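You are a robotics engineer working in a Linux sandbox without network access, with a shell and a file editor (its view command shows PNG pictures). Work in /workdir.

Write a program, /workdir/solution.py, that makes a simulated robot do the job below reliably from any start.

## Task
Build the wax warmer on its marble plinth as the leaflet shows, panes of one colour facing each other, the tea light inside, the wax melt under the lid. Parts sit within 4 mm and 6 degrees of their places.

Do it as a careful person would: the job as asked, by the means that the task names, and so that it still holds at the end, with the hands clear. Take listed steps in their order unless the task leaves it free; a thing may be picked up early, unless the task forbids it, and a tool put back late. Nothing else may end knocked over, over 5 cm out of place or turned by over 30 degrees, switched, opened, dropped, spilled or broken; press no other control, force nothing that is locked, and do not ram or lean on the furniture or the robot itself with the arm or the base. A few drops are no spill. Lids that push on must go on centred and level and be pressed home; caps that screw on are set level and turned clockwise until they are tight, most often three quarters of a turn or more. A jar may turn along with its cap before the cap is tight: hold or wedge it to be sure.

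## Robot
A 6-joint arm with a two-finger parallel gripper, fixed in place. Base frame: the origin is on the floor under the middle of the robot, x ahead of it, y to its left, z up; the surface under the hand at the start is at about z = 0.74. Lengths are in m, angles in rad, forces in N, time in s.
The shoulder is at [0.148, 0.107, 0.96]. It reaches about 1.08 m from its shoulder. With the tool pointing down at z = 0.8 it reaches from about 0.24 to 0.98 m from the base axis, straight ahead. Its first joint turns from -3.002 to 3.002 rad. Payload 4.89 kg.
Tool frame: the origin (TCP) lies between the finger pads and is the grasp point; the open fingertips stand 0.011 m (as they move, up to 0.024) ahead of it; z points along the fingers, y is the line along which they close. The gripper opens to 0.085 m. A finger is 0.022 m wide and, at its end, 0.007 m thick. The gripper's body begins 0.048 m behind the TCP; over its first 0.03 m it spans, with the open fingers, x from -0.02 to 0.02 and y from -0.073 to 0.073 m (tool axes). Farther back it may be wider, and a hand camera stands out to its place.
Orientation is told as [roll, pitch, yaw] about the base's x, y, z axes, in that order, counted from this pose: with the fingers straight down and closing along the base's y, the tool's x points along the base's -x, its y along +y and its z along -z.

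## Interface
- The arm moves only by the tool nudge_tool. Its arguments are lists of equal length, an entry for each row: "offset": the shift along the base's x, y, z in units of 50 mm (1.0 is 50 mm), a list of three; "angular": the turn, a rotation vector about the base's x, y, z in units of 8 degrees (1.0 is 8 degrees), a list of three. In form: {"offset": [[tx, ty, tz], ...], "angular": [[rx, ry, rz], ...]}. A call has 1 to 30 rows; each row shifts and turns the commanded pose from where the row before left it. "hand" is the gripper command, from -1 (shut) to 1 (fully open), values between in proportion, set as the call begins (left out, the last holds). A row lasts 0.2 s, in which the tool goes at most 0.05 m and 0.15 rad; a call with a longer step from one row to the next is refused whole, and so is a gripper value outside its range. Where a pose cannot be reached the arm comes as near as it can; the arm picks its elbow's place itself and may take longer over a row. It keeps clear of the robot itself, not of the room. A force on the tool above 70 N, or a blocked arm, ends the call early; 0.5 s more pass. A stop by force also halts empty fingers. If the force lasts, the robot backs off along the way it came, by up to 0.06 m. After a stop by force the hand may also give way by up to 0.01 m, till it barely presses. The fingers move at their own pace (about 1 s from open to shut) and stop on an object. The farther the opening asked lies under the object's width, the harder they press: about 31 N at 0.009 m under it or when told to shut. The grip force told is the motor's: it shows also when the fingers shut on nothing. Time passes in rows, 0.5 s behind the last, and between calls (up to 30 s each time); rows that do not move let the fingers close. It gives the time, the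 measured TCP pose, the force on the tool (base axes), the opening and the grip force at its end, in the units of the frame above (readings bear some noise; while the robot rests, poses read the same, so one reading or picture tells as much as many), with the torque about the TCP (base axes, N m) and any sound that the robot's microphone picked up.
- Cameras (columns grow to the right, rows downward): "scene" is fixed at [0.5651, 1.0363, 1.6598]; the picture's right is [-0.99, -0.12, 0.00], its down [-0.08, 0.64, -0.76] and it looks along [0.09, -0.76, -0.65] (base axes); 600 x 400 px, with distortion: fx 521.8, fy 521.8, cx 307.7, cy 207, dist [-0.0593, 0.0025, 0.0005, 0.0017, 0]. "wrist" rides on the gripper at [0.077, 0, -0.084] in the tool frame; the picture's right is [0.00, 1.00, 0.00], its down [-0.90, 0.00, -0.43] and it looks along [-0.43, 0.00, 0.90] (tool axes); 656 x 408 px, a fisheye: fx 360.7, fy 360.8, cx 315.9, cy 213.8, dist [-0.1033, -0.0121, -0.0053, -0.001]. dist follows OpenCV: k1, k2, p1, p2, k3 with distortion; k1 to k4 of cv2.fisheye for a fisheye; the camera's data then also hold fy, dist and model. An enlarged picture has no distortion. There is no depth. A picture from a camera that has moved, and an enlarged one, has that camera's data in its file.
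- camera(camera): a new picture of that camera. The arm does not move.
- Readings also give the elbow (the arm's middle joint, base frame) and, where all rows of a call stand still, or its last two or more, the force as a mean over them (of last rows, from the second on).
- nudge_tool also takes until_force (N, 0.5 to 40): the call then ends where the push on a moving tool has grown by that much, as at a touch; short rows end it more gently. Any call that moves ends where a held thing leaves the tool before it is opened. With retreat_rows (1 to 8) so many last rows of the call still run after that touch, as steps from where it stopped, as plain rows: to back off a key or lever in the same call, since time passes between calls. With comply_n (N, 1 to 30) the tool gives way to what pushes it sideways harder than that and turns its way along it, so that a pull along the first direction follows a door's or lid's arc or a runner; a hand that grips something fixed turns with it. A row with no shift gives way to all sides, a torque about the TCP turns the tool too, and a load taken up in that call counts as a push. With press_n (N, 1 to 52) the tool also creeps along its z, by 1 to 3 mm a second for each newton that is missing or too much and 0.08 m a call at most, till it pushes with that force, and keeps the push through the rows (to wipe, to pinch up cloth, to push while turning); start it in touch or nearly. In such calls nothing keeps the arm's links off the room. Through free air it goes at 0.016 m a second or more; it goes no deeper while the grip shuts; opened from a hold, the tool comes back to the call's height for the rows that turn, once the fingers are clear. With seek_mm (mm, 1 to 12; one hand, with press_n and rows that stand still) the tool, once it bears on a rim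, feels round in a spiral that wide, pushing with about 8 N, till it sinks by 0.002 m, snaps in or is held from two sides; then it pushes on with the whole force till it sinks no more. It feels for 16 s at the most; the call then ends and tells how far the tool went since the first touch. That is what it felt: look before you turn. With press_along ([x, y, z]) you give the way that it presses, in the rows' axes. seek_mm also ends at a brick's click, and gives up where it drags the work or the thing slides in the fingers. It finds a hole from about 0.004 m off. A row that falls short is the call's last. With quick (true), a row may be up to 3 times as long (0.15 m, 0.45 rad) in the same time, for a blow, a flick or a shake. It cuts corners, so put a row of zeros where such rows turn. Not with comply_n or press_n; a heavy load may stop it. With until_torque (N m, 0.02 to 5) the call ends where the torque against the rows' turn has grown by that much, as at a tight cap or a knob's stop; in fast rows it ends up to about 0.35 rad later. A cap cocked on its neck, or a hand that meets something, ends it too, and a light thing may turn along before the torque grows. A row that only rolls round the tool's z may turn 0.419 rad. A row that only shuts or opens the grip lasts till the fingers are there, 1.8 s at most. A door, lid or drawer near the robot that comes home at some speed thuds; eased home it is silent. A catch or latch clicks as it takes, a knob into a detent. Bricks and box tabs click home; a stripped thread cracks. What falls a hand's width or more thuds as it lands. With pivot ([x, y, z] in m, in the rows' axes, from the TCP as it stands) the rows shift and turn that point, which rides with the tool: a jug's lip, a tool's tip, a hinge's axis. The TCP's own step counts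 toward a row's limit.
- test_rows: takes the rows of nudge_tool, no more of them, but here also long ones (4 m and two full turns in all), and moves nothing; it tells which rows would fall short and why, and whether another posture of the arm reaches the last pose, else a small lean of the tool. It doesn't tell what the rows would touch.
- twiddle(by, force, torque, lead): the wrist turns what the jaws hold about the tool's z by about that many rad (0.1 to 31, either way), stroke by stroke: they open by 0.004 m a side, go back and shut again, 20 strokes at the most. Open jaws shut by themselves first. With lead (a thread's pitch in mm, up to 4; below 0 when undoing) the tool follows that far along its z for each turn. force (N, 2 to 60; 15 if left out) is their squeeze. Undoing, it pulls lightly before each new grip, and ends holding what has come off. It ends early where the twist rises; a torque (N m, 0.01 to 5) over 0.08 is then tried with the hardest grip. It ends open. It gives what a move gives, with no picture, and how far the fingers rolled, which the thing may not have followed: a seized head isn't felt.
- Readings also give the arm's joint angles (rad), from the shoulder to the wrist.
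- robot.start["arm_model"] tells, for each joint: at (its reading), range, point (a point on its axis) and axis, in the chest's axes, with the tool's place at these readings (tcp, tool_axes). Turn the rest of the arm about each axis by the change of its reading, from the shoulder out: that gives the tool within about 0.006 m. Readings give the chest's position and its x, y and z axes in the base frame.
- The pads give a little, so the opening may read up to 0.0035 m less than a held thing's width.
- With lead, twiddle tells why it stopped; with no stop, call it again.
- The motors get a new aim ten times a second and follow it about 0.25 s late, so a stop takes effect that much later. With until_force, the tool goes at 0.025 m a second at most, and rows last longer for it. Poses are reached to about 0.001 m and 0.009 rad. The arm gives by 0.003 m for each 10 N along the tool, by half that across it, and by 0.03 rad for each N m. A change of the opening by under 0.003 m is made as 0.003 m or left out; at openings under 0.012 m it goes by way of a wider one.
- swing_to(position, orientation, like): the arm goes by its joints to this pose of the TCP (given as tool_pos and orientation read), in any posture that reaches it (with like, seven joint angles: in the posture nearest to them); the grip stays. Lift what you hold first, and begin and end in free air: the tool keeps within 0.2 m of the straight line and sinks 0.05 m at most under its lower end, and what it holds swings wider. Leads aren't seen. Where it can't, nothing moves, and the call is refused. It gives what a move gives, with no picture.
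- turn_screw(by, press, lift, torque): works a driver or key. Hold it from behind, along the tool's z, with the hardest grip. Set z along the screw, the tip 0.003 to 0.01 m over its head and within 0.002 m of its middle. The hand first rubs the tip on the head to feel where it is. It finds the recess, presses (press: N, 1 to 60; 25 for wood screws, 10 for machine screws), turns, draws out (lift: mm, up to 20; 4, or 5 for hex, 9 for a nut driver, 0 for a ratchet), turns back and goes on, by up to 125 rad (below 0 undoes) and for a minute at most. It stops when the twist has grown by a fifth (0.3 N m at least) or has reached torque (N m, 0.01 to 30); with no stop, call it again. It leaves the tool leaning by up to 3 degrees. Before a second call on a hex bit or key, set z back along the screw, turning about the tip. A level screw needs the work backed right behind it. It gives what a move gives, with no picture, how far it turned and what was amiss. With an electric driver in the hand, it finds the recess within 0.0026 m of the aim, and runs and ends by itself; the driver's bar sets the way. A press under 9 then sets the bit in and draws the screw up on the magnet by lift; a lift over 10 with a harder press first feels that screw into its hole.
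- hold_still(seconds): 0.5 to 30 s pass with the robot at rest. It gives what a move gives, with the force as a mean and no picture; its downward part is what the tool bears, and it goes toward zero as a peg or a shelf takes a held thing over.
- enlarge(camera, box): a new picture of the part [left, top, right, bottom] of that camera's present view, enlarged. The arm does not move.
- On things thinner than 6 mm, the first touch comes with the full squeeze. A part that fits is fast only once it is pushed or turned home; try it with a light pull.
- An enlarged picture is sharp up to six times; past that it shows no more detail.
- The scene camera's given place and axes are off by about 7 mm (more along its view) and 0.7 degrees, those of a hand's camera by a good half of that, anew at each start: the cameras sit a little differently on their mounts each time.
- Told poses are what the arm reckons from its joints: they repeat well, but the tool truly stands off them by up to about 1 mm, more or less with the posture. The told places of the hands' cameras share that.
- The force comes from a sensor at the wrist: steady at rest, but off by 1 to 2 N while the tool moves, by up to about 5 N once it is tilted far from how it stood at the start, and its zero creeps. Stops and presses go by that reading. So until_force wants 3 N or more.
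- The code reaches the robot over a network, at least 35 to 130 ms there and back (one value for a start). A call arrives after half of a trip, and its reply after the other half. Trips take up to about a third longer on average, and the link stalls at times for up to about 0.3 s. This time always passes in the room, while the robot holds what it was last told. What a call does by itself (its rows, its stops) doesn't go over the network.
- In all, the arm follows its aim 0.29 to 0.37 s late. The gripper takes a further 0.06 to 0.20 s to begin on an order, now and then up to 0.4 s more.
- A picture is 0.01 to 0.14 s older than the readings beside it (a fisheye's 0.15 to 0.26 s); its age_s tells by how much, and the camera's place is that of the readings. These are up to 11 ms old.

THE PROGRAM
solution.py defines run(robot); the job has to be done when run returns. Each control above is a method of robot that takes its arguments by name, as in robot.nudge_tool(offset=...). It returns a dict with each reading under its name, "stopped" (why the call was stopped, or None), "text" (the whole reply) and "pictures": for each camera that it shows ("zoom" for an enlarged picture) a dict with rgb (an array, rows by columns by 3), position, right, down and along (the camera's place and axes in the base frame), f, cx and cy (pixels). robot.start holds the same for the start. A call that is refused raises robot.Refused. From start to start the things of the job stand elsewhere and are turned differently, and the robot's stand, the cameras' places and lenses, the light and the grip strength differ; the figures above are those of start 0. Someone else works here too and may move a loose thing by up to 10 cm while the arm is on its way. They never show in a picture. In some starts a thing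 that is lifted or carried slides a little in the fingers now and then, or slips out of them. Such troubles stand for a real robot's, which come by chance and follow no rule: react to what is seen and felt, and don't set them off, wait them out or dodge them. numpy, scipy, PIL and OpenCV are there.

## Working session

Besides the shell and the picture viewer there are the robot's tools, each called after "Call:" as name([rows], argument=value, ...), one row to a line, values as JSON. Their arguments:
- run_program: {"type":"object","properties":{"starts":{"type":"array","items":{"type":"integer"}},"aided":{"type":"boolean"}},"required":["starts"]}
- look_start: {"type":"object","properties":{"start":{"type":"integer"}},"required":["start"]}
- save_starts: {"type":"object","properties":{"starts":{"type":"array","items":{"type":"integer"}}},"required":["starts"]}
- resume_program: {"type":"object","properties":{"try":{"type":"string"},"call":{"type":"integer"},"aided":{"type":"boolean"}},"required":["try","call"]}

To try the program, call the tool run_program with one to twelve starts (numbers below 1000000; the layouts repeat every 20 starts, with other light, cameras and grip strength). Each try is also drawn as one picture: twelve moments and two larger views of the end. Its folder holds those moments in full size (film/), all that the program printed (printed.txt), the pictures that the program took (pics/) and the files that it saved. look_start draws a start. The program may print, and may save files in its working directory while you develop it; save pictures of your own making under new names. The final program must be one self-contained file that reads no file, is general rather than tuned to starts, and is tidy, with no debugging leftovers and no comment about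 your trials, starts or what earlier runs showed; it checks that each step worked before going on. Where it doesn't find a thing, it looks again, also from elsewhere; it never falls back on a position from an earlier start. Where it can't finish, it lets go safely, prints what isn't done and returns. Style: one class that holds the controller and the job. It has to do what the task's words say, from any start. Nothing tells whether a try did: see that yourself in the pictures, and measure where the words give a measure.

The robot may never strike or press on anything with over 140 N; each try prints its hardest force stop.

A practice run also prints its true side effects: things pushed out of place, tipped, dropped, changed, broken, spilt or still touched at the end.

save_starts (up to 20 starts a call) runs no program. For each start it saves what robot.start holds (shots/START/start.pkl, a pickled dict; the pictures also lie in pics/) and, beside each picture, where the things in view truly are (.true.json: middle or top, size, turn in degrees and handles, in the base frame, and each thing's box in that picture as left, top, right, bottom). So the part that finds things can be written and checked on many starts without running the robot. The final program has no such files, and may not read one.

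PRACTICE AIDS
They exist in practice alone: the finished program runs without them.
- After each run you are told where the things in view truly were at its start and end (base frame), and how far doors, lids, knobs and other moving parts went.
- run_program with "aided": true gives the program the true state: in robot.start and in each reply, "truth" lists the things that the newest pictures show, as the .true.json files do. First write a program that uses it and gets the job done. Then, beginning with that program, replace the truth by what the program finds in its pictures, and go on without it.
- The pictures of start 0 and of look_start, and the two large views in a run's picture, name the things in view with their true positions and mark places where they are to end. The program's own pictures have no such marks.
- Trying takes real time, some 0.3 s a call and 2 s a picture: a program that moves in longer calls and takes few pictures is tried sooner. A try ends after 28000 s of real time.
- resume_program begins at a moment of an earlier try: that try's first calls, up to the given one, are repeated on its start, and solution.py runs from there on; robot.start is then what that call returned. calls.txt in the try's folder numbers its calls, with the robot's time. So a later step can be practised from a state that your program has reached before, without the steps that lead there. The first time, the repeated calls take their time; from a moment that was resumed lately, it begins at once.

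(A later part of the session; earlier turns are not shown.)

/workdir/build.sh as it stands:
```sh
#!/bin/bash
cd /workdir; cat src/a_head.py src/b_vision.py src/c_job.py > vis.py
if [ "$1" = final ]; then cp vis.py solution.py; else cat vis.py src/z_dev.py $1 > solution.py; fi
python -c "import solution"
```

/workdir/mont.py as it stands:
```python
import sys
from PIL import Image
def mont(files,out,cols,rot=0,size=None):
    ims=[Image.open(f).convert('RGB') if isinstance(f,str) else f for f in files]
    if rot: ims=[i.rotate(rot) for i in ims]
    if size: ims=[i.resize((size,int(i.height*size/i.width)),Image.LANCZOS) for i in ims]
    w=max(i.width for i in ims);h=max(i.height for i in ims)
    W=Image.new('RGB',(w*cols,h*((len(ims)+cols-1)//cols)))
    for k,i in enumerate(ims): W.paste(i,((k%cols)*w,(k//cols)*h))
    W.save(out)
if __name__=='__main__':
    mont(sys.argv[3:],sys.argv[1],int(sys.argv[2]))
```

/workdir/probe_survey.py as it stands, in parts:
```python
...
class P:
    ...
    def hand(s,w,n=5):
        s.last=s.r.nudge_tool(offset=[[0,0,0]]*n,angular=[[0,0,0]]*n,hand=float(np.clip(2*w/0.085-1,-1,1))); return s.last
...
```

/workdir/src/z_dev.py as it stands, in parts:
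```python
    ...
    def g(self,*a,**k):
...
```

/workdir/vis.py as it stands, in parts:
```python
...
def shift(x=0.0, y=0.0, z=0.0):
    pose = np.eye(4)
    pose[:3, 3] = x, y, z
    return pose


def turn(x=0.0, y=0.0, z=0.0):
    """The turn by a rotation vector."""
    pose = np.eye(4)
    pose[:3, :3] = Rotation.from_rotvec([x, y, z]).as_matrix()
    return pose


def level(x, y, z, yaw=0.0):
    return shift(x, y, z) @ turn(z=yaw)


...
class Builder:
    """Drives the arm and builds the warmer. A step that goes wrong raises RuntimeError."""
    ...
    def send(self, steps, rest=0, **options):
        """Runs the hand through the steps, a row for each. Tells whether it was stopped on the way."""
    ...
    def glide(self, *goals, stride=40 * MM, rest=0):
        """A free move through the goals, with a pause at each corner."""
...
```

```bash
cd /workdir; cat runs/010_start3/log.txt | cut -c1-190
```

```text
   1.5   set_opening (0.085, 0.0852, 0.1) cpu 0.0
   1.5 find
   1.5 survey
  18.1   seek plinth (True, [578.0, -100.0, 740.0, 0.0, 0.0, 0.0]) cpu 1.1
  18.1   fit#0 178 [10, 50, 0, 0, 0, 2] d [0.5, 1.6, 0.0, -0.0, 0.0, -0.4] q 0.50 n 397
  18.1   fit#1 178 [10, 50, 0, 0, 0, 2] d [-1.1, 47.5, 0.0, 0.0, 0.0, -1.9] q 0.35 n 384
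  18.1   fit#2 178 [10, 50, 0, 0, 0, 2] d [3.5, 29.5, 0.0, -0.0, 0.0, -1.3] q 0.16 n 517
  18.1   fit#3 178 [10, 50, 0, 0, 0, 2] d [-0.0, -37.6, 0.0, -0.0, 0.0, 1.4] q 0.34 n 434
  18.1   fit#4 178 [10, 50, 0, 0, 0, 2] d [-0.4, 25.8, -0.0, -0.0, -0.0, 3.0] q 0.16 n 447
  18.1   fit#5 178 [10, 50, 0, 0, 0, 2] d [1.5, 53.1, 0.0, 0.0, 0.0, 2.7] q 0.25 n 391
  18.1   fit#6 178 [10, 50, 0, 0, 0, 2] d [-7.9, -30.4, 0.0, 0.0, 0.0, -2.4] q 0.18 n 527
  18.1   fit#7 178 [10, 50, 0, 0, 0, 2] d [2.1, -19.7, -0.0, 0.0, 0.0, -2.3] q 0.20 n 505
  18.1   seek leaflet (True, [748.6, -8.4, 740.0, -0.0, 0.0, -3.4]) cpu 6.6
  42.6   fit#8 562 [12, 12, 10, 1.5, 1.5, 4] d [0.5, 0.1, 1.5, 0.1, 0.5, -1.4] q 0.93 n 436
  42.6   fit#9 562 [12, 12, 10, 1.5, 1.5, 4] d [7.4, -0.7, 1.7, -0.4, -0.0, -1.3] q 0.93 n 436
  42.6   fit#10 562 [12, 12, 10, 1.5, 1.5, 4] d [3.8, -1.6, 1.8, -0.0, 0.1, -1.3] q 0.93 n 394
  42.6   fit#11 562 [12, 12, 10, 1.5, 1.5, 4] d [0.8, -0.2, 1.5, 0.1, 0.2, -1.3] q 0.86 n 436
  42.6   fit#12 562 [12, 12, 10, 1.5, 1.5, 4] d [-0.4, 3.9, 1.8, 0.2, 0.1, -1.3] q 0.89 n 394
  42.6   fit#13 562 [12, 12, 10, 1.5, 1.5, 4] d [0.9, 6.8, 1.7, 0.4, -0.0, -1.3] q 0.95 n 436
  42.6   calibrate_camera (True, [3.1, 1.7, 2.9, -0.2, 0.1, -0.4], [582.4, -96.7, 740.0, 0.0, 0.0, -0.9]) cpu 1.7
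  42.6 find
  42.6   fit#14 178 [10, 50, 0, 0, 0, 2] d [-0.1, 2.5, 0.0, -0.0, 0.0, -0.0] q 0.75 n 390
  42.6   fit#15 178 [10, 50, 0, 0, 0, 2] d [-0.9, 36.4, 0.0, 0.0, 0.0, -1.6] q 0.55 n 377
  42.6   fit#16 178 [10, 50, 0, 0, 0, 2] d [7.5, 26.4, -0.0, -0.0, 0.0, -1.4] q 0.17 n 487
  42.6   fit#17 178 [10, 50, 0, 0, 0, 2] d [-1.2, -39.3, 0.0, -0.0, 0.0, 1.7] q 0.49 n 421
  42.6   fit#18 178 [10, 50, 0, 0, 0, 2] d [-1.0, 30.1, -0.0, -0.0, -0.0, 3.2] q 0.17 n 434
  42.6   fit#19 178 [10, 50, 0, 0, 0, 2] d [-2.1, -33.7, -0.0, 0.0, 0.0, -2.4] q 0.16 n 488
  42.6   fit#20 178 [10, 50, 0, 0, 0, 2] d [-0.4, -7.8, -0.0, 0.0, -0.0, -1.4] q 0.17 n 495
  42.6   fit#21 178 [10, 50, 0, 0, 0, 2] d [-2.4, 0.4, -0.0, 0.0, 0.0, 1.3] q 0.15 n 492
  42.6   seek leaflet (True, [752.4, -3.5, 740.0, -0.0, 0.0, -3.0]) cpu 6.2
  42.6   seek post block (True, [636.0, 88.0, 740.0, 0.0, 0.0, 0.0]) cpu 1.8
  42.6   seek pane stand (True, [540.0, -310.0, 740.0, 0.0, 0.0, 30.0]) cpu 3.7
  42.6   seek top frame (True, [404.0, -22.0, 740.0, 0.0, 0.0, 3.0]) cpu 1.2
  42.6   seek candle cup (True, [676.0, -236.0, 740.0, 0.0, 0.0, 0.0]) cpu 0.4
  42.6   seek tea light (True, [718.0, -350.0, 740.0, 0.0, 0.0, 0.0]) cpu 0.4
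  42.6   seek wax melt (True, [536.0, -462.0, 740.0, 0.0, 0.0, 0.0]) cpu 0.4
  42.6   seek melting dish (True, [646.0, -502.0, 740.0, 0.0, 0.0, 0.0]) cpu 0.1
  42.6   seek lid (True, [554.0, 308.0, 740.0, 0.0, 0.0, 0.0]) cpu 1.2
  42.6 install candle cup
  42.6 take candle cup
  62.8   travel [676.7, -235.5, 809.9, -0.0, 0.2, -14.9] cpu 0.0
  64.8   set_opening (np.float64(0.0636), 0.0644, 0.1) cpu 0.0
  64.8   fit#22 204 [10, 10, 0, 0, 0, 0] d [-0.4, 2.2, -0.0, 0.0, 0.0, -0.0] q 0.97 n 162
  64.8   spot candle cup (True, [676.2, -233.7, 740.0, 0.0, 0.0, -15.0]) cpu 0.3
  68.9   feel (False, 'left', [1.0, 0.7, 0.1], 'F', [0.1, 0.0, 0.6], [0.02, -0.01, 0.02]) cpu 0.0
  75.9   settle [0.6, 0.3, 0.2, -0.1, 0.2, 0.1] cpu 0.0
  78.0   set_opening (np.float64(0.0336), 0.0461, 42.9) cpu 0.0
  79.3 put candle cup
  82.3   travel [607.5, -96.7, 813.3, 0.0, 0.2, -0.8] cpu 0.1
  82.3   fit#23 204 [4, 1, 4, 1, 4, 0] d [0.8, 0.7, -0.3, -0.1, -0.6, -0.0] q 0.93 n 162
  82.3   fit#24 204 [2, 1, 0, 0, 0, 0] d [0.5, 0.7, -0.0, -0.0, -0.0, 0.0] q 0.93 n 162
  82.3   measure_hold (True, [-0.0, 0.7, -31.3, 0.1, -0.2, -0.1]) cpu 0.6
  82.3   fit#25 562 [4, 4, 0, 0, 0, 1.5] d [0.0, 0.2, -0.0, 0.0, 0.0, 0.0] q 0.95 n 79
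  88.2   settle [0.1, 0.1, -0.4, -0.0, 0.1, 0.0] cpu 0.0
  90.6   feel (True, 'left', [0.1, 0.2, 3.1], 'F', [-0.2, 0.4, 1.0], [-0.06, -0.03, 0.01]) cpu 0.0
  92.3   set_opening (np.float64(0.0546), 0.0547, 0.0) cpu 0.0
  94.4   fit#26 204 [3, 3, 4, 4, 4, 0] d [0.2, 0.1, -0.7, -0.0, -0.5, 0.0] q 0.92 n 133
  94.4   is_seated candle cup True cpu 0.3
  94.4 install tea light
  94.4 take tea light
  97.7   travel [718.0, -349.8, 802.7, -0.0, -0.3, 30.2] cpu 0.0
  99.2   set_opening (np.float64(0.0561), 0.0547, 0.0) cpu 0.0
  99.2   fit#27 198 [10, 10, 0, 0, 0, 0] d [1.8, -0.3, 0.0, -0.0, 0.0, 0.0] q 0.96 n 152
  99.2   spot tea light (True, [719.7, -349.4, 740.0, -0.0, 0.0, 30.0]) cpu 0.4
 103.2   feel (False, 'left', [0.5, 0.3, -0.4], 'F', [-0.2, 0.4, 0.6], [-0.05, -0.03, 0.04]) cpu 0.0
 110.2   settle [0.7, 0.1, -0.1, 0.1, 0.2, 0.1] cpu 0.0
 112.3   set_opening (np.float64(0.0261), 0.0381, 41.4) cpu 0.0
 113.6 put tea light
 117.3   travel [608.2, -96.6, 828.1, 0.0, 0.3, -0.6] cpu 0.1
 117.3   fit#28 198 [4, 1, 4, 1, 4, 0] d [-0.8, 0.5, 0.8, -0.0, 0.6, 0.0] q 0.78 n 147
 117.3   fit#29 198 [2, 1, 0, 0, 0, 0] d [-0.1, 0.5, 0.0, -0.0, -0.0, 0.0] q 0.82 n 147
 117.3   measure_hold (True, [-0.6, 0.5, -29.0, -0.1, -0.2, -0.1]) cpu 0.5
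 117.3   fit#30 204 [4, 4, 0, 0, 0, 0] d [-0.2, 0.2, -0.0, 0.0, 0.0, 0.0] q 0.81 n 95
 120.1   settle [-0.1, -0.0, 0.1, -0.1, 0.1, 0.3] cpu 0.0
 122.5   feel (True, 'left', [0.4, -0.0, 5.4], 'F', [0.1, 0.0, 0.5], [-0.01, -0.03, 0.03]) cpu 0.0
 124.5   set_opening (np.float64(0.0471), 0.0473, 0.0) cpu 0.0
 126.6   fit#31 198 [3, 3, 4, 4, 4, 0] d [1.2, -0.0, -1.4, 2.1, 2.0, -0.0] q 0.82 n 118
 126.6   is_seated tea light True cpu 0.3
 126.6 install post
 126.6 take post
 130.0   travel [659.8, 112.8, 921.3, -0.1, -0.4, -0.2] cpu 0.1
 131.9   set_opening (np.float64(0.032), 0.0325, 0.0) cpu 0.0
 131.9   fit#32 256 [8, 8, 0, 0, 0, 4] d [0.2, 0.9, 0.0, -0.0, 0.0, 0.9] q 0.94 n 31
 131.9   fit#33 792 [2, 2, 0, 2, 2, 3] d [-0.9, -0.1, 0.0, -0.0, 0.5, -0.0] q 0.84 n 329
 131.9   spot post (True, [658.9, 113.1, 748.0, -0.0, 0.5, 0.9]) cpu 0.4
 136.7   feel (False, 'left', [0.2, 0.4, -0.8], 'F', [-0.1, 0.4, 0.5], [-0.04, -0.03, 0.03]) cpu 0.0
 143.7   settle [-0.4, 0.7, -0.1, -0.1, 0.3, 0.4] cpu 0.0
 145.7   set_opening (np.float64(0.006), 0.018, 43.2) cpu 0.0
 147.4 put post
 151.7   travel [628.2, -50.7, 906.9, -0.4, 0.7, -0.2] cpu 0.1
 151.7   fit#34 792 [4, 1, 4, 1, 4, 1] d [1.4, -0.2, -0.0, -0.6, 0.2, 0.4] q 0.80 n 372
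 151.7   fit#35 792 [2, 1, 0, 1, 1.5, 1] d [1.4, -0.2, 0.0, -0.6, 0.2, 0.4] q 0.80 n 372
 151.7   measure_hold (True, [2.4, -0.2, -124.5, -0.5, -0.1, 0.0]) cpu 0.6
 151.7   fit#36 562 [4, 4, 0, 0, 0, 1.5] d [0.2, -0.1, 0.0, 0.0, 0.0, -0.0] q 0.92 n 79
 160.7   settle [0.3, -0.9, -0.2, -0.2, 0.0, 0.2] cpu 0.0
 164.9   feel (True, 'left', [0.6, -0.3, 2.9], 'F', [0.0, -0.2, 0.5], [0.03, 0.0, 0.01]) cpu 0.0
 166.7   set_opening (np.float64(0.027), 0.0272, 0.1) cpu 0.0
 169.2   fit#37 792 [3, 3, 4, 4, 4, 4] d [0.2, -0.6, 0.3, -0.1, -0.0, 0.0] q 0.84 n 362
 169.2   is_seated post True cpu 0.3
 169.2 install post
 169.2 take post
 171.6   travel [660.4, 65.6, 921.4, 0.1, 0.2, 1.0] cpu 0.0
 173.3   set_opening (np.float64(0.032), 0.032, 0.0) cpu 0.0
 173.3   fit#38 256 [8, 8, 0, 0, 0, 4] d [0.1, -0.5, 0.0, -0.0, -0.0, -0.1] q 1.00 n 28
 173.3   fit#39 792 [2, 2, 0, 2, 2, 3] d [-1.0, 0.3, 0.0, -0.0, 0.5, -0.1] q 0.86 n 329
 173.3   spot post (True, [659.6, 65.0, 748.0, -0.0, 0.5, 0.7]) cpu 0.4
 178.1   feel (False, 'left', [-0.2, 0.4, -0.2], 'F', [-0.1, -0.2, 0.9], [0.0, -0.03, 0.01]) cpu 0.0
 185.1   settle [0.1, -0.3, -0.1, 0.5, -0.1, -0.3] cpu 0.0
 187.0   set_opening (np.float64(0.006), 0.018, 42.8) cpu 0.0
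 188.7 put post
 193.2   travel [627.8, -144.0, 906.3, 0.9, -0.2, -1.2] cpu 0.2
 193.2   fit#40 792 [4, 1, 4, 1, 4, 1] d [0.5, -0.7, 0.4, -0.1, 0.1, -0.2] q 0.78 n 376
 193.2   fit#41 792 [2, 1, 0, 1, 1.5, 1] d [0.6, -0.7, 0.0, -0.1, 0.2, -0.2] q 0.77 n 376
 193.2   measure_hold (True, [0.1, -0.7, -124.4, -0.6, 0.3, 0.1]) cpu 0.5
 193.2   fit#42 562 [4, 4, 0, 0, 0, 1.5] d [-0.3, -0.2, 0.0, -0.0, -0.0, -0.0] q 0.96 n 67
 202.1   settle [-0.0, 1.0, -0.5, 0.2, 0.2, 0.3] cpu 0.0
 203.9   feel (True, 'left', [0.5, -0.0, 21.3], 'F', [-0.4, -0.4, -0.1], [0.03, 0.02, 0.03]) cpu 0.0
 206.5   travel [626.3, -143.6, 906.5, 0.7, -0.2, -1.2] cpu 0.0
 206.5   fit#43 792 [4, 1, 4, 1, 4, 1] d [0.1, 0.4, -0.1, 0.2, -0.2, -0.2] q 0.77 n 376
 206.5   fit#44 792 [2, 1, 0, 1, 1.5, 1] d [0.1, 0.4, 0.0, 0.2, -0.3, -0.2] q 0.78 n 376
 206.5   measure_hold (True, [0.3, -0.3, -124.4, -0.4, 0.1, -0.1]) cpu 0.5
 206.5   fit#45 562 [4, 4, 0, 0, 0, 1.5] d [0.1, -0.2, -0.0, -0.0, 0.0, -0.0] q 0.97 n 67
 215.3   settle [0.1, 0.5, -0.2, 0.3, -0.1, 0.0] cpu 0.0
 219.5   feel (True, 'left', [-0.4, -0.1, 3.2], 'F', [-0.2, 0.1, 0.8], [-0.04, -0.04, 0.03]) cpu 0.0
 221.2   set_opening (np.float64(0.027), 0.0272, 0.1) cpu 0.0
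 223.7   fit#46 792 [3, 3, 4, 4, 4, 4] d [0.0, 0.7, 0.2, 0.0, 0.2, 0.7] q 0.83 n 362
 223.7   is_seated post True cpu 0.3
 223.7 install post
 223.7 take post
 227.7   travel [612.4, 112.0, 922.1, -0.2, -0.2, -89.1] cpu 0.0
 229.4   set_opening (np.float64(0.032), 0.032, 0.0) cpu 0.0
 229.4   fit#47 256 [8, 8, 0, 0, 0, 4] d [0.2, 0.0, -0.0, -0.0, 0.0, 0.0] q 0.98 n 42
 229.4   fit#48 792 [2, 2, 0, 2, 2, 3] d [0.0, 0.1, 0.0, -0.1, 0.1, 0.0] q 0.87 n 329
 229.4   spot post (True, [612.3, 112.1, 748.0, -0.1, 0.1, -89.2]) cpu 0.4
 234.2   feel (False, 'left', [0.5, 0.3, -0.4], 'F', [-0.3, -0.6, 0.6], [0.08, -0.05, 0.02]) cpu 0.0
 241.2   settle [-0.3, -0.5, -0.1, -0.0, -0.2, -0.4] cpu 0.0
 243.3   set_opening (np.float64(0.006), 0.018, 42.2) cpu 0.0
 245.0 put post
 250.7   travel [536.6, -49.6, 906.1, -0.3, 0.0, -1.8] cpu 0.1
 250.7   fit#49 792 [4, 1, 4, 1, 4, 1] d [-0.1, 0.8, 0.2, 0.1, -0.1, -0.3] q 0.78 n 345
 250.7   fit#50 792 [2, 1, 0, 1, 1.5, 1] d [-0.0, 0.8, 0.0, 0.1, -0.0, -0.3] q 0.78 n 345
 250.7   measure_hold (True, [0.0, 0.8, -124.4, 0.1, 0.1, 0.1]) cpu 0.5
 250.7   fit#51 562 [4, 4, 0, 0, 0, 1.5] d [-0.1, 0.6, -0.0, 0.0, 0.0, -0.0] q 0.73 n 147
 259.6   settle [0.5, -0.4, 0.1, -0.2, 0.1, -0.2] cpu 0.0
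 263.8   feel (True, 'left', [0.5, 0.1, 3.2], 'F', [0.1, 0.0, 0.8], [0.04, 0.02, 0.04]) cpu 0.0
 265.7   set_opening (np.float64(0.027), 0.0272, 0.1) cpu 0.0
 268.2   fit#52 792 [3, 3, 4, 4, 4, 4] d [0.3, -0.7, 0.4, -0.1, 0.1, -0.1] q 0.88 n 336
 268.2   is_seated post True cpu 0.4
 268.2 install post
 268.2 take post
 270.6   travel [612.8, 64.1, 921.1, -0.1, -0.1, 0.9] cpu 0.0
 272.4   set_opening (np.float64(0.032), 0.032, 0.1) cpu 0.0
 272.4   fit#53 256 [8, 8, 0, 0, 0, 4] d [-0.3, -0.0, -0.0, -0.0, -0.0, -0.1] q 1.00 n 38
 272.4   fit#54 792 [2, 2, 0, 2, 2, 3] d [-0.5, 0.2, 0.0, -0.0, 0.3, 0.2] q 0.84 n 329
 272.4   spot post (True, [612.0, 64.3, 748.0, -0.0, 0.3, 0.9]) cpu 0.4
 277.2   feel (False, 'left', [0.3, -0.4, -0.5], 'F', [-0.1, -0.3, 0.9], [0.04, -0.02, 0.05]) cpu 0.0
 284.2   settle [0.7, -0.4, -0.2, -0.1, -0.1, -0.1] cpu 0.0
 286.1   set_opening (np.float64(0.006), 0.018, 42.4) cpu 0.0
 287.8 put post
 292.6   travel [536.8, -142.0, 906.5, 0.2, 0.3, -1.0] cpu 0.2
 292.6   fit#55 792 [4, 1, 4, 1, 4, 1] d [0.5, 0.0, 0.2, -0.1, -0.1, -0.3] q 0.83 n 376
 292.6   fit#56 792 [2, 1, 0, 1, 1.5, 1] d [0.5, 0.0, 0.0, -0.1, -0.0, -0.3] q 0.82 n 376
 292.6   measure_hold (True, [-0.0, 0.0, -124.5, -0.3, -0.2, -0.3]) cpu 0.6
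 292.6   fit#57 562 [4, 4, 0, 0, 0, 1.5] d [0.2, -0.3, -0.0, -0.0, -0.0, -0.1] q 0.66 n 134
 301.6   settle [-0.6, 0.3, 0.3, -0.0, 0.1, 0.2] cpu 0.0
 305.8   feel (True, 'left', [-0.5, 0.3, 3.1], 'F', [0.1, -0.3, 1.2], [0.05, 0.01, 0.01]) cpu 0.0
 307.5   set_opening (np.float64(0.027), 0.0272, 0.1) cpu 0.0
 310.0   fit#58 792 [3, 3, 4, 4, 4, 4] d [-0.5, 0.3, 0.5, -0.0, -0.1, 0.4] q 0.87 n 336
 310.0   is_seated post True cpu 0.3
 310.0 install orange pane
 310.0 take orange pane
 313.0   travel [510.1, -258.1, 885.5, 0.3, -0.1, 29.9] cpu 0.0
 314.7   set_opening (np.float64(0.017), 0.0168, 0.1) cpu 0.0
 314.7   fit#59 336 [8, 8, 0, 0, 0, 4] d [1.2, 0.5, 0.0, 0.0, -0.0, -0.1] q 0.85 n 74
 314.7   fit#60 288 [2, 2, 0, 2, 2, 3] d [0.6, -0.3, 0.0, -0.1, -0.4, -0.1] q 0.96 n 81
 314.7   spot orange pane (True, [511.6, -256.8, 748.0, -0.0, -0.4, 29.9]) cpu 0.3
 319.4   feel (False, 'left', [0.5, -0.0, 1.0], 'F', [0.3, -0.5, 0.7], [0.08, 0.04, 0.04]) cpu 0.0
 326.4   settle [0.4, 0.3, 0.8, 0.3, -0.2, 0.1] cpu 0.0
 328.3   set_opening (0, 0.0027, 37.7) cpu 0.0
 329.8 put orange pane
 333.6   travel [583.4, -51.2, 974.3, 0.6, -0.6, -1.0] cpu 0.1
 333.6   fit#61 288 [4, 1, 4, 1, 4, 1] d [-0.1, 0.1, 0.8, -0.1, -1.6, -0.4] q 0.89 n 95
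 333.6   fit#62 288 [2, 1, 0, 1, 1.5, 1] d [-0.2, 0.2, 0.0, 0.1, -0.0, -0.1] q 0.90 n 96
 333.6   measure_hold (True, [-0.8, 0.2, -88.1, -0.2, 0.2, -0.2]) cpu 0.3
 333.6   fit#63 3730 [4, 4, 0, 0, 0, 1.5] d [0.1, -0.1, -0.0, 0.0, 0.0, 0.4] q 0.55 n 867
 342.5   settle [0.3, -0.2, -0.7, -0.2, -0.1, -0.1] cpu 0.0
 344.6   feel (False, 'left', [0.5, 0.2, -0.5], 'F', [0.4, -0.3, 0.3], [0.04, 0.02, 0.03]) cpu 0.0
 351.7   feel (False, 'left', [0.2, 0.3, -0.7], 'F', [0.2, -0.1, 0.0], [0.0, 0.02, 0.02]) cpu 0.0
 353.9   feel (True, 'left', [0.2, 0.3, 3.1], 'F', [0.2, 0.1, 0.7], [-0.01, 0.06, 0.03]) cpu 0.0
 355.6   set_opening (np.float64(0.012), 0.0121, 0.1) cpu 0.0
 358.1   fit#64 288 [3, 3, 4, 4, 4, 4] d [-0.0, -0.3, -0.0, -0.3, 0.0, -0.0] q 0.95 n 37
 358.1   is_seated orange pane True cpu 0.1
 358.1 install orange pane
 358.1 take orange pane
 362.0   travel [551.3, -326.3, 884.9, 0.0, -0.1, 29.9] cpu 0.1
 363.7   set_opening (np.float64(0.017), 0.0168, 0.1) cpu 0.0
 363.7   fit#65 336 [8, 8, 0, 0, 0, 4] d [0.2, -0.2, 0.0, -0.0, -0.0, -0.0] q 0.98 n 66
 363.7   fit#66 288 [2, 2, 0, 2, 2, 3] d [-0.2, -0.0, -0.0, -0.1, -0.1, -0.2] q 1.00 n 81
 363.7   spot orange pane (True, [550.8, -326.5, 748.0, -0.0, -0.2, 29.7]) cpu 0.3
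 368.3   feel (False, 'left', [-0.4, 0.2, 0.3], 'F', [0.5, -0.1, 0.8], [0.02, 0.06, 0.02]) cpu 0.0
 375.3   settle [-0.6, 0.3, 0.2, 0.0, -0.1, 0.2] cpu 0.0
 377.4   set_opening (0, 0.0027, 37.4) cpu 0.0
 379.0 put orange pane
 382.6   travel [581.2, -141.9, 974.2, 0.1, 0.2, -1.2] cpu 0.1
 382.6   fit#67 288 [4, 1, 4, 1, 4, 1] d [-0.2, 0.3, 0.1, -0.3, -0.5, -0.6] q 0.88 n 95
 382.6   fit#68 288 [2, 1, 0, 1, 1.5, 1] d [-0.2, 0.2, 0.0, -0.3, -0.2, -0.6] q 0.91 n 95
 382.6   measure_hold (True, [0.2, 0.2, -87.6, -0.2, -0.1, -0.2]) cpu 0.3
 382.6   fit#69 3730 [4, 4, 0, 0, 0, 1.5] d [-0.5, 0.2, 0.0, -0.0, -0.0, -0.5] q 0.61 n 721
 391.4   settle [0.1, 0.1, -0.3, -0.1, -0.0, 0.3] cpu 0.0
 393.5   feel (False, 'left', [0.0, 0.2, 0.0], 'F', [0.2, -0.6, -0.2], [0.08, 0.05, 0.02]) cpu 0.0
 400.6   feel (False, 'left', [0.6, -0.0, -0.2], 'F', [0.3, -0.2, -0.6], [0.0, 0.04, 0.04]) cpu 0.0
 402.9   feel (True, 'left', [0.7, -0.3, 3.4], 'F', [0.2, -0.2, 0.5], [0.04, 0.01, 0.04]) cpu 0.0
 404.6   set_opening (np.float64(0.012), 0.0121, 0.0) cpu 0.0
 407.1   fit#70 288 [3, 3, 4, 4, 4, 4] d [-1.4, 0.2, -1.4, -1.1, -2.5, 2.5] q 0.29 n 52
 407.1   is_seated orange pane False cpu 0.1
 407.1 install green pane
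 407.1 take green pane
 409.7   travel [570.6, -360.4, 885.0, 0.1, 0.1, 29.8] cpu 0.0
 411.6   set_opening (np.float64(0.017), 0.0168, 0.0) cpu 0.0
 411.6   fit#71 336 [8, 8, 0, 0, 0, 4] d [-0.0, -0.0, 0.0, -0.0, -0.0, -0.1] q 1.00 n 80
 411.6   fit#72 288 [2, 2, 0, 2, 2, 3] d [0.7, 0.0, -0.0, -0.2, -0.5, -0.0] q 1.00 n 80
 411.6   spot green pane (True, [571.5, -360.7, 748.0, -0.0, -0.6, 29.8]) cpu 0.3
 416.3   feel (False, 'left', [-0.5, 1.0, 0.5], 'F', [-0.3, -0.4, 0.5], [0.04, -0.03, 0.01]) cpu 0.0
 418.7   settle [0.1, -0.2, -0.6, 0.1, 0.1, 0.0] cpu 0.0
 420.9   set_opening (0, 0.0027, 37.8) cpu 0.0
 422.4 put green pane
 426.6   travel [536.7, -95.0, 972.4, -0.2, 0.2, 88.8] cpu 0.1
 426.6   fit#73 288 [4, 1, 4, 1, 4, 1] d [-0.6, 0.1, -0.3, 0.1, 0.3, 0.2] q 0.97 n 86
 426.6   fit#74 288 [2, 1, 0, 1, 1.5, 1] d [-0.5, 0.2, 0.0, 0.1, -0.3, 0.2] q 0.98 n 86
 426.6   measure_hold (True, [-0.6, 0.2, -86.9, 0.1, -0.4, 0.1]) cpu 0.3
 426.6   fit#75 3730 [4, 4, 0, 0, 0, 1.5] d [0.3, 0.2, 0.0, 0.0, -0.0, 0.0] q 0.58 n 762
 435.4   settle [0.0, -0.3, 0.4, -0.2, 0.1, -0.4] cpu 0.0
 437.6   feel (False, 'left', [0.2, -0.3, -0.2], 'F', [0.3, -0.3, 0.4], [0.05, 0.05, 0.03]) cpu 0.0
 444.6   feel (False, 'left', [0.6, -0.5, 0.0], 'F', [-0.1, 0.0, 0.2], [-0.01, 0.03, 0.06]) cpu 0.0
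 446.8   feel (True, 'left', [0.3, -0.2, 3.2], 'F', [-0.4, 0.0, 0.9], [0.03, -0.04, 0.03]) cpu 0.0
 448.5   set_opening (np.float64(0.012), 0.0121, 0.0) cpu 0.0
 451.0   fit#76 288 [3, 3, 4, 4, 4, 4] d [-0.6, -0.1, -0.9, 0.3, -0.8, -0.4] q 1.00 n 37
 451.0   is_seated green pane True cpu 0.1
 451.0 install green pane
 451.0 take green pane
 455.1   travel [530.6, -291.5, 885.8, 0.4, -0.0, 29.9] cpu 0.1
 456.8   set_opening (np.float64(0.017), 0.0168, 0.1) cpu 0.0
 456.8   fit#77 336 [8, 8, 0, 0, 0, 4] d [-0.1, 0.3, 0.0, 0.0, -0.0, 0.1] q 0.89 n 107
 456.8   fit#78 288 [2, 2, 0, 2, 2, 3] d [0.0, -0.3, -0.0, -0.0, -0.3, -0.2] q 0.98 n 81
 456.8   spot green pane (True, [531.0, -291.7, 748.0, 0.0, -0.3, 29.8]) cpu 0.3
 461.5   feel (False, 'left', [-0.1, -0.4, 0.1], 'F', [0.3, -0.3, 0.4], [0.06, 0.05, 0.02]) cpu 0.0
 468.5   settle [0.3, -0.2, -0.1, 0.3, -0.1, -0.4] cpu 0.0
 470.6   set_opening (0, 0.0027, 38.2) cpu 0.0
 472.1 put green pane
 476.4   travel [628.4, -96.9, 973.2, 0.6, -0.2, 88.1] cpu 0.1
 476.4   fit#79 288 [4, 1, 4, 1, 4, 1] d [-0.2, 0.1, -0.2, 0.2, 0.2, -0.3] q 0.88 n 95
 476.4   fit#80 288 [2, 1, 0, 1, 1.5, 1] d [-0.2, -0.0, 0.0, 0.1, -0.3, -0.5] q 0.82 n 96
 476.4   measure_hold (True, [-0.7, -0.0, -87.3, -0.1, -0.2, -0.1]) cpu 0.3
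 476.4   fit#81 3730 [4, 4, 0, 0, 0, 1.5] d [-0.1, -0.4, -0.0, -0.0, -0.0, 0.0] q 0.67 n 584
 485.2   settle [-0.8, -0.1, 0.5, -0.2, 0.4, 0.2] cpu 0.0
 487.4   feel (False, 'left', [-0.1, 0.3, 0.8], 'F', [0.2, -0.7, 0.4], [0.1, 0.03, 0.01]) cpu 0.0
 494.4   feel (False, 'left', [0.2, -0.0, 0.7], 'F', [0.2, 0.1, 0.4], [-0.02, 0.04, 0.02]) cpu 0.0
 496.9   feel (True, 'left', [-0.1, -0.5, 3.4], 'F', [0.1, -0.1, 1.1], [0.1, 0.01, 0.03]) cpu 0.0
 498.6   set_opening (np.float64(0.012), 0.0121, 0.0) cpu 0.0
 501.1   fit#82 288 [3, 3, 4, 4, 4, 4] d [0.0, -0.0, 0.0, 0.3, -0.2, 0.2] q 1.00 n 38
 501.1   is_seated green pane True cpu 0.1
 501.1 install top frame
 501.1 take top frame
 506.4   travel [405.0, -63.6, 800.8, 0.2, 0.0, 2.9] cpu 0.1
 508.7   set_opening (np.float64(0.057), 0.0568, 0.1) cpu 0.0
 508.7   fit#83 587 [10, 10, 0, 0, 0, 5] d [1.8, 1.1, 0.0, 0.0, -0.0, -0.5] q 0.80 n 374
 508.7   spot top frame (True, [405.8, -20.8, 740.0, 0.0, 0.0, 2.5]) cpu 0.3
 512.8   feel (False, 'left', [-0.8, 1.1, -0.8], 'F', [0.3, 0.2, 1.0], [-0.04, 0.03, 0.02]) cpu 0.0
 519.8   settle [-0.7, -0.4, -0.4, 0.2, 0.1, 0.4] cpu 0.0
 521.9   set_opening (np.float64(0.031), 0.0408, 39.9) cpu 0.0
 523.2 put top frame
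 526.9   travel [579.6, -139.3, 909.8, 0.4, -0.0, -0.4] cpu 0.1
 526.9   fit#84 587 [4, 1, 4, 1, 4, 1] d [-1.3, 1.3, -0.2, 0.1, -0.0, 0.9] q 0.81 n 344
 526.9   fit#85 587 [2, 1, 0, 1, 0, 1] d [-1.3, 1.3, -0.0, -0.0, -0.0, 0.9] q 0.81 n 344
 526.9   measure_hold (True, [-0.2, 43.8, -24.3, -0.2, 0.0, 0.5]) cpu 0.6
 526.9   fit#86 3730 [4, 4, 0, 0, 0, 1.5] d [0.1, 0.0, -0.0, -0.0, -0.0, 0.1] q 0.49 n 138
 536.0   settle [0.4, 0.6, -0.1, -0.2, 0.0, 0.0] cpu 0.0
 539.8   feel (True, 'left', [0.8, 0.5, 3.1], 'F', [0.4, -0.3, 0.6], [0.07, 0.05, 0.03]) cpu 0.0
 541.7   set_opening (np.float64(0.052), 0.052, 0.1) cpu 0.0
 543.9   fit#87 587 [3, 3, 4, 4, 4, 4] d [0.7, 0.3, 0.2, -0.2, -0.2, 0.1] q 0.94 n 371
 543.9   is_seated top frame True cpu 0.2
 543.9 install melting dish
 543.9 take melting dish
 548.3   travel [646.1, -502.6, 810.4, -0.3, -0.1, 0.1] cpu 0.1
 550.2   set_opening (np.float64(0.076), 0.076, 0.0) cpu 0.0
 550.2   fit#88 262 [10, 10, 0, 0, 0, 0] d [-0.1, 2.2, 0.0, 0.0, -0.0, 0.0] q 0.93 n 206
 550.2   spot melting dish (True, [645.9, -499.8, 740.0, 0.0, -0.0, 0.0]) cpu 0.5
 554.6   feel (False, 'left', [0.4, -0.3, -0.2], 'F', [0.4, 0.0, 0.6], [-0.01, 0.05, 0.02]) cpu 0.0
 561.7   settle [-0.1, 0.0, -0.3, -0.4, -0.0, 0.3] cpu 0.0
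 563.8   set_opening (np.float64(0.046), 0.058, 42.6) cpu 0.0
 565.1 put melting dish
 570.0   travel [607.6, -97.1, 914.2, -0.6, 0.2, -0.2] cpu 0.1
 570.0   fit#89 262 [4, 1, 4, 1, 4, 0] d [-0.1, 0.5, 0.1, -0.1, -0.2, 0.0] q 0.96 n 203
 570.0   fit#90 262 [2, 1, 0, 0, 0, 0] d [-0.1, 0.6, 0.0, -0.0, -0.0, -0.0] q 0.97 n 203
 570.0   measure_hold (True, [0.0, 0.6, -30.5, 0.4, 0.0, -0.3]) cpu 0.6
 570.0   fit#91 587 [4, 4, 0, 0, 0, 1.5] d [1.0, 0.4, -0.0, 0.0, 0.0, 0.1] q 0.99 n 98
 579.0   settle [0.6, 0.1, 0.3, 0.2, -0.1, 0.4] cpu 0.0
 581.6   feel (True, 'left', [0.5, 0.4, 3.2], 'F', [0.3, -0.2, 1.0], [0.02, 0.04, 0.01]) cpu 0.0
 583.3   set_opening (np.float64(0.067), 0.0668, 0.1) cpu 0.0
 585.6   fit#92 262 [3, 3, 4, 4, 4, 0] d [0.3, 0.3, 0.3, -0.0, 0.1, -0.0] q 0.96 n 206
 585.6   is_seated melting dish True cpu 0.4
 585.6 install wax melt
 585.6 take wax melt
 590.4   travel [535.4, -462.7, 807.4, 0.3, -0.1, -0.2] cpu 0.1
 592.3   set_opening (np.float64(0.0552), 0.0547, 0.0) cpu 0.0
 592.3   fit#93 154 [10, 10, 0, 0, 0, 0] d [1.0, -0.7, 0.0, -0.0, -0.0, 0.0] q 0.68 n 77
 592.3   spot wax melt (True, [537.0, -462.7, 740.0, -0.0, -0.0, 0.0]) cpu 0.3
 596.1   feel (False, 'left', [-0.8, -0.3, 0.5], 'F', [0.2, -0.5, 1.1], [0.06, 0.03, 0.02]) cpu 0.0
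 603.2   settle [-0.1, 0.5, -0.0, -0.1, 0.3, -0.2] cpu 0.0
 605.3   set_opening (np.float64(0.0252), 0.0372, 42.8) cpu 0.0
 606.6 put wax melt
 611.5   travel [607.7, -96.2, 934.5, 0.4, -0.0, -0.7] cpu 0.1
 611.5   fit#94 154 [4, 1, 4, 1, 4, 0] d [0.8, 0.5, -1.2, -0.0, -0.1, 0.0] q 0.73 n 74
 611.5   fit#95 154 [2, 1, 0, 0, 0, 0] d [-0.1, 0.4, -0.0, 0.0, 0.0, 0.0] q 0.61 n 74
 611.5   measure_hold (True, [0.0, 0.4, -32.6, -0.3, 0.1, 0.2]) cpu 0.3
 611.5   fit#96 262 [4, 4, 0, 0, 0, 0] d [0.5, 0.4, 0.0, -0.0, 0.0, 0.0] q 0.96 n 147
 620.3   settle [-0.3, -0.3, -0.7, 0.2, 0.1, 0.4] cpu 0.0
 623.1   feel (True, 'left', [-0.3, -0.1, 7.8], 'F', [0.3, -0.3, 1.8], [0.05, 0.01, 0.04]) cpu 0.0
 625.1   set_opening (np.float64(0.0462), 0.0461, 0.0) cpu 0.0
 627.2   fit#97 154 [3, 3, 4, 4, 4, 0] d [0.9, 1.5, 0.7, 1.6, -0.6, -0.0] q 0.69 n 45
 627.2   is_seated wax melt True cpu 0.2
 627.2 install lid
 627.2 take lid
 631.8   travel [553.9, 307.6, 827.3, -0.2, 0.0, -0.1] cpu 0.1
 633.7   set_opening (np.float64(0.0336), 0.034, 0.0) cpu 0.0
 633.7   fit#98 285 [10, 10, 0, 0, 0, 0] d [2.5, 0.8, 0.0, -0.0, -0.0, 0.0] q 0.77 n 218
 633.7   spot lid (True, [556.5, 308.8, 740.0, -0.0, -0.0, 0.0]) cpu 0.4
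 637.9   feel (False, 'left', [-0.1, -0.3, -0.2], 'F', [0.3, -0.6, 0.9], [0.08, 0.01, 0.02]) cpu 0.0
 644.9   settle [0.3, 0.2, -0.4, 0.2, -0.3, -0.1] cpu 0.0
 647.0   set_opening (np.float64(0.0036), 0.0156, 42.4) cpu 0.0
 648.4 put lid
 653.5   travel [608.7, -96.7, 951.6, 0.2, -0.4, -1.0] cpu 0.1
 653.5   fit#99 285 [4, 1, 4, 1, 4, 0] d [0.3, 0.3, 1.3, -0.2, -2.4, -0.0] q 0.81 n 165
 653.5   fit#100 285 [2, 1, 0, 0, 0, 0] d [0.0, 0.3, 0.0, -0.0, -0.0, -0.0] q 0.80 n 171
 653.5   measure_hold (True, [-0.6, 0.3, -50.1, -0.2, 0.3, 0.1]) cpu 0.6
 653.5   fit#101 262 [4, 4, 0, 0, 0, 0] d [-0.1, -0.2, 0.0, 0.0, 0.0, -0.0] q 0.95 n 111
 657.9   settle [0.1, -0.2, 0.3, -0.0, -0.1, -0.0] cpu 0.0
 660.5   feel (True, 'left', [0.1, 0.0, 2.5], 'F', [0.4, -0.1, 1.0], [-0.03, 0.04, 0.03]) cpu 0.0
 662.2   set_opening (np.float64(0.0246), 0.0245, 0.1) cpu 0.0
 664.3   fit#102 285 [3, 3, 4, 4, 4, 0] d [-0.1, 0.2, 0.2, -0.0, -0.9, 0.0] q 0.87 n 216
 664.3   is_seated lid True cpu 0.4
```

View /workdir/runs/010_start3/film.png

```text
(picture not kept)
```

```bash
cd /workdir; cat > src/p1.py <<'E'
def run(robot):
    b=Builder(robot); g=level(0.55,-0.1,0.95); b.glide(g,rest=3)
    def e(): return np.r_[(b.hand[:3,3]-g[:3,3])*1000,np.degrees(Rotation.from_matrix(b.hand[:3,:3]).as_rotvec())].round(1)
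    def show(t,E): E=np.array(E); print(t,'mean',E.mean(0).round(2),'sd',E.std(0).round(2)); print('   x',E[:,0],'y',E[:,1],'rx',E[:,3])
    for name,steps,rest in (('hop5',[shift(z=.005)@g,g],1),('hop5 rest4',[shift(z=.005)@g,g],4),('hop2',[shift(z=.002)@g,g],1),('hop20',[shift(z=.02)@g,shift(z=.02)@g,g],1),
          ('slow',[shift(z=.001*k)@g for k in (6,5,4,3,2,1,0)],1),('still',[g],2),('turn',[g@turn(z=.05),g],1)):
        E=[]
        for k in range(8): b.send(steps,rest); E.append(e())
        show(name,E)
    E=[]
    for k in range(12): b.send([shift(0,0.0003*(k+1))@g],1); E.append(e())
    show('creep y',E)
    E=[]
    for k in range(12): b.send([shift(0,0.0036,-.0015*(k+1))@g],0,until_force=5); E.append(e())
    show('down',E)
E
./build.sh src/p1.py
```

```text
(no output)
```

Call:
run_program(starts=[3], aided=true)

```text
start 3: the program ran to its end; ended at 116 s after 81 calls; force stops 0; side effects: none; picture: runs/011_start3/film.png
truly, at the start (base frame, m): marble plinth middle [0.583, -0.098, 0.754], turned 179.0 degrees; grooved post middle [0.612, 0.111, 0.81], turned -89.0 degrees; grooved post middle [0.613, 0.063, 0.81], turned -89.0 degrees; grooved post middle [0.66, 0.112, 0.81], turned -89.0 degrees; grooved post middle [0.661, 0.064, 0.81], turned -89.0 degrees; orange pane middle [0.511, -0.258, 0.792], turned 30.0 degrees; green pane middle [0.531, -0.293, 0.792], turned 30.0 degrees; orange pane middle [0.551, -0.327, 0.792], turned 30.0 degrees; green pane middle [0.571, -0.362, 0.792], turned 30.0 degrees; top frame middle [0.406, -0.022, 0.747], turned 2.0 degrees; candle cup middle [0.676, -0.235, 0.751], turned 150.0 degrees; cream tea light middle [0.719, -0.351, 0.747], turned -77.0 degrees; melting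 dish middle [0.646, -0.501, 0.753], turned -68.0 degrees; wax melt middle [0.537, -0.464, 0.749], turned 133.0 degrees; pierced lid middle [0.557, 0.308, 0.759], turned -30.0 degrees; post block middle [0.637, 0.088, 0.755], turned -89.0 degrees
truly, at the end (base frame, m): marble plinth middle [0.583, -0.098, 0.754], turned 179.0 degrees; grooved post middle [0.612, 0.111, 0.81], turned -89.0 degrees; grooved post middle [0.613, 0.063, 0.81], turned -89.0 degrees; grooved post middle [0.66, 0.112, 0.81], turned -89.0 degrees; grooved post middle [0.661, 0.064, 0.81], turned -89.0 degrees; orange pane middle [0.511, -0.258, 0.792], turned 30.0 degrees; green pane middle [0.531, -0.293, 0.792], turned 30.0 degrees; orange pane middle [0.551, -0.327, 0.792], turned 30.0 degrees; green pane middle [0.571, -0.362, 0.792], turned 30.0 degrees; top frame middle [0.406, -0.022, 0.747], turned 2.0 degrees; candle cup middle [0.676, -0.235, 0.751], turned 150.0 degrees; cream tea light middle [0.719, -0.351, 0.747], turned -77.0 degrees; melting dish middle [0.646, -0.501, 0.753], turned -68.0 degrees; wax melt middle [0.537, -0.464, 0.749], turned 133.0 degrees; pierced lid middle [0.557, 0.308, 0.759], turned -30.0 degrees; post block middle [0.637, 0.088, 0.755], turned -89.0 degrees
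hop5 mean [-0.16  0.09 -0.28  0.    0.    0.  ] sd [0.17 0.19 0.23 0.   0.   0.  ]
   x [-0.5  0.1  0.  -0.1 -0.1 -0.2 -0.2 -0.3] y [-0.4  0.1  0.1  0.1  0.2  0.2  0.2  0.2] rx [0. 0. 0. 0. 0. 0. 0. 0.]
hop5 rest4 mean [ 0.05 -0.09 -0.54  0.    0.    0.  ] sd [0.24 0.24 0.14 0.   0.   0.  ]
   x [-0.2 -0.2 -0.3  0.4  0.3  0.2  0.1  0.1] y [ 0.2  0.2  0.2 -0.4 -0.3 -0.3 -0.2 -0.1] rx [0. 0. 0. 0. 0. 0. 0. 0.]
hop2 mean [ 0.   -0.04 -0.26  0.    0.    0.  ] sd [0.07 0.05 0.19 0.   0.   0.  ]
   x [ 0.1  0.1  0.   0.   0.   0.  -0.1 -0.1] y [-0.1 -0.1 -0.1  0.   0.   0.   0.   0. ] rx [0. 0. 0. 0. 0. 0. 0. 0.]
hop20 mean [-0.11 -0.04 -0.51  0.    0.    0.  ] sd [0.13 0.11 0.16 0.   0.   0.  ]
   x [-0.4 -0.2 -0.1  0.   0.  -0.1 -0.1  0. ] y [ 0.2 -0.1 -0.1 -0.2 -0.1  0.   0.   0. ] rx [0. 0. 0. 0. 0. 0. 0. 0.]
slow mean [-0.1   0.15 -0.26  0.    0.    0.  ] sd [0.   0.09 0.19 0.   0.   0.  ]
   x [-0.1 -0.1 -0.1 -0.1 -0.1 -0.1 -0.1 -0.1] y [0.  0.1 0.1 0.1 0.2 0.2 0.2 0.3] rx [0. 0. 0. 0. 0. 0. 0. 0.]
still mean [-0.1  0.3 -0.3  0.   0.   0. ] sd [0. 0. 0. 0. 0. 0.]
   x [-0.1 -0.1 -0.1 -0.1 -0.1 -0.1 -0.1 -0.1] y [0.3 0.3 0.3 0.3 0.3 0.3 0.3 0.3] rx [0. 0. 0. 0. 0. 0. 0. 0.]
turn mean [-0.06  0.32 -0.3   0.    0.    0.04] sd [0.05 0.04 0.   0.   0.   0.07]
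   x [-0.1 -0.1 -0.1 -0.1 -0.1  0.   0.   0. ] y [0.3 0.3 0.3 0.3 0.3 0.3 0.4 0.4] rx [0. 0. 0. 0. 0. 0. 0. 0.]
creep y mean [-0.05  1.82 -0.23  0.    0.    0.1 ] sd [0.09 1.14 0.08 0.   0.   0.  ]
   x [ 0.   0.   0.   0.   0.   0.   0.   0.   0.  -0.2 -0.2 -0.2] y [0.4 0.4 0.4 0.4 2.  2.  2.  2.  2.  3.4 3.4 3.4] rx [0. 0. 0. 0. 0. 0. 0. 0. 0. 0. 0. 0.]
down mean [ -0.22   3.48 -10.27   0.     0.     0.1 ] sd [0.12 0.08 5.08 0.   0.   0.  ]
   x [-0.2  0.  -0.1 -0.2 -0.2 -0.3 -0.4 -0.4 -0.3 -0.1 -0.3 -0.2] y [3.4 3.3 3.5 3.4 3.5 3.6 3.5 3.5 3.6 3.4 3.5 3.5] rx [0. 0. 0. 0. 0. 0. 0. 0. 0. 0. 0. 0.]
```

```bash
cd /workdir; R=runs/010_start3; python -c "
from mont import mont
mont(['$R/fit%03d.jpg'%i for i in (70,63,86,31,32,97)],'pics/m1.png',3,size=600)"
```

```text
(no output)
```

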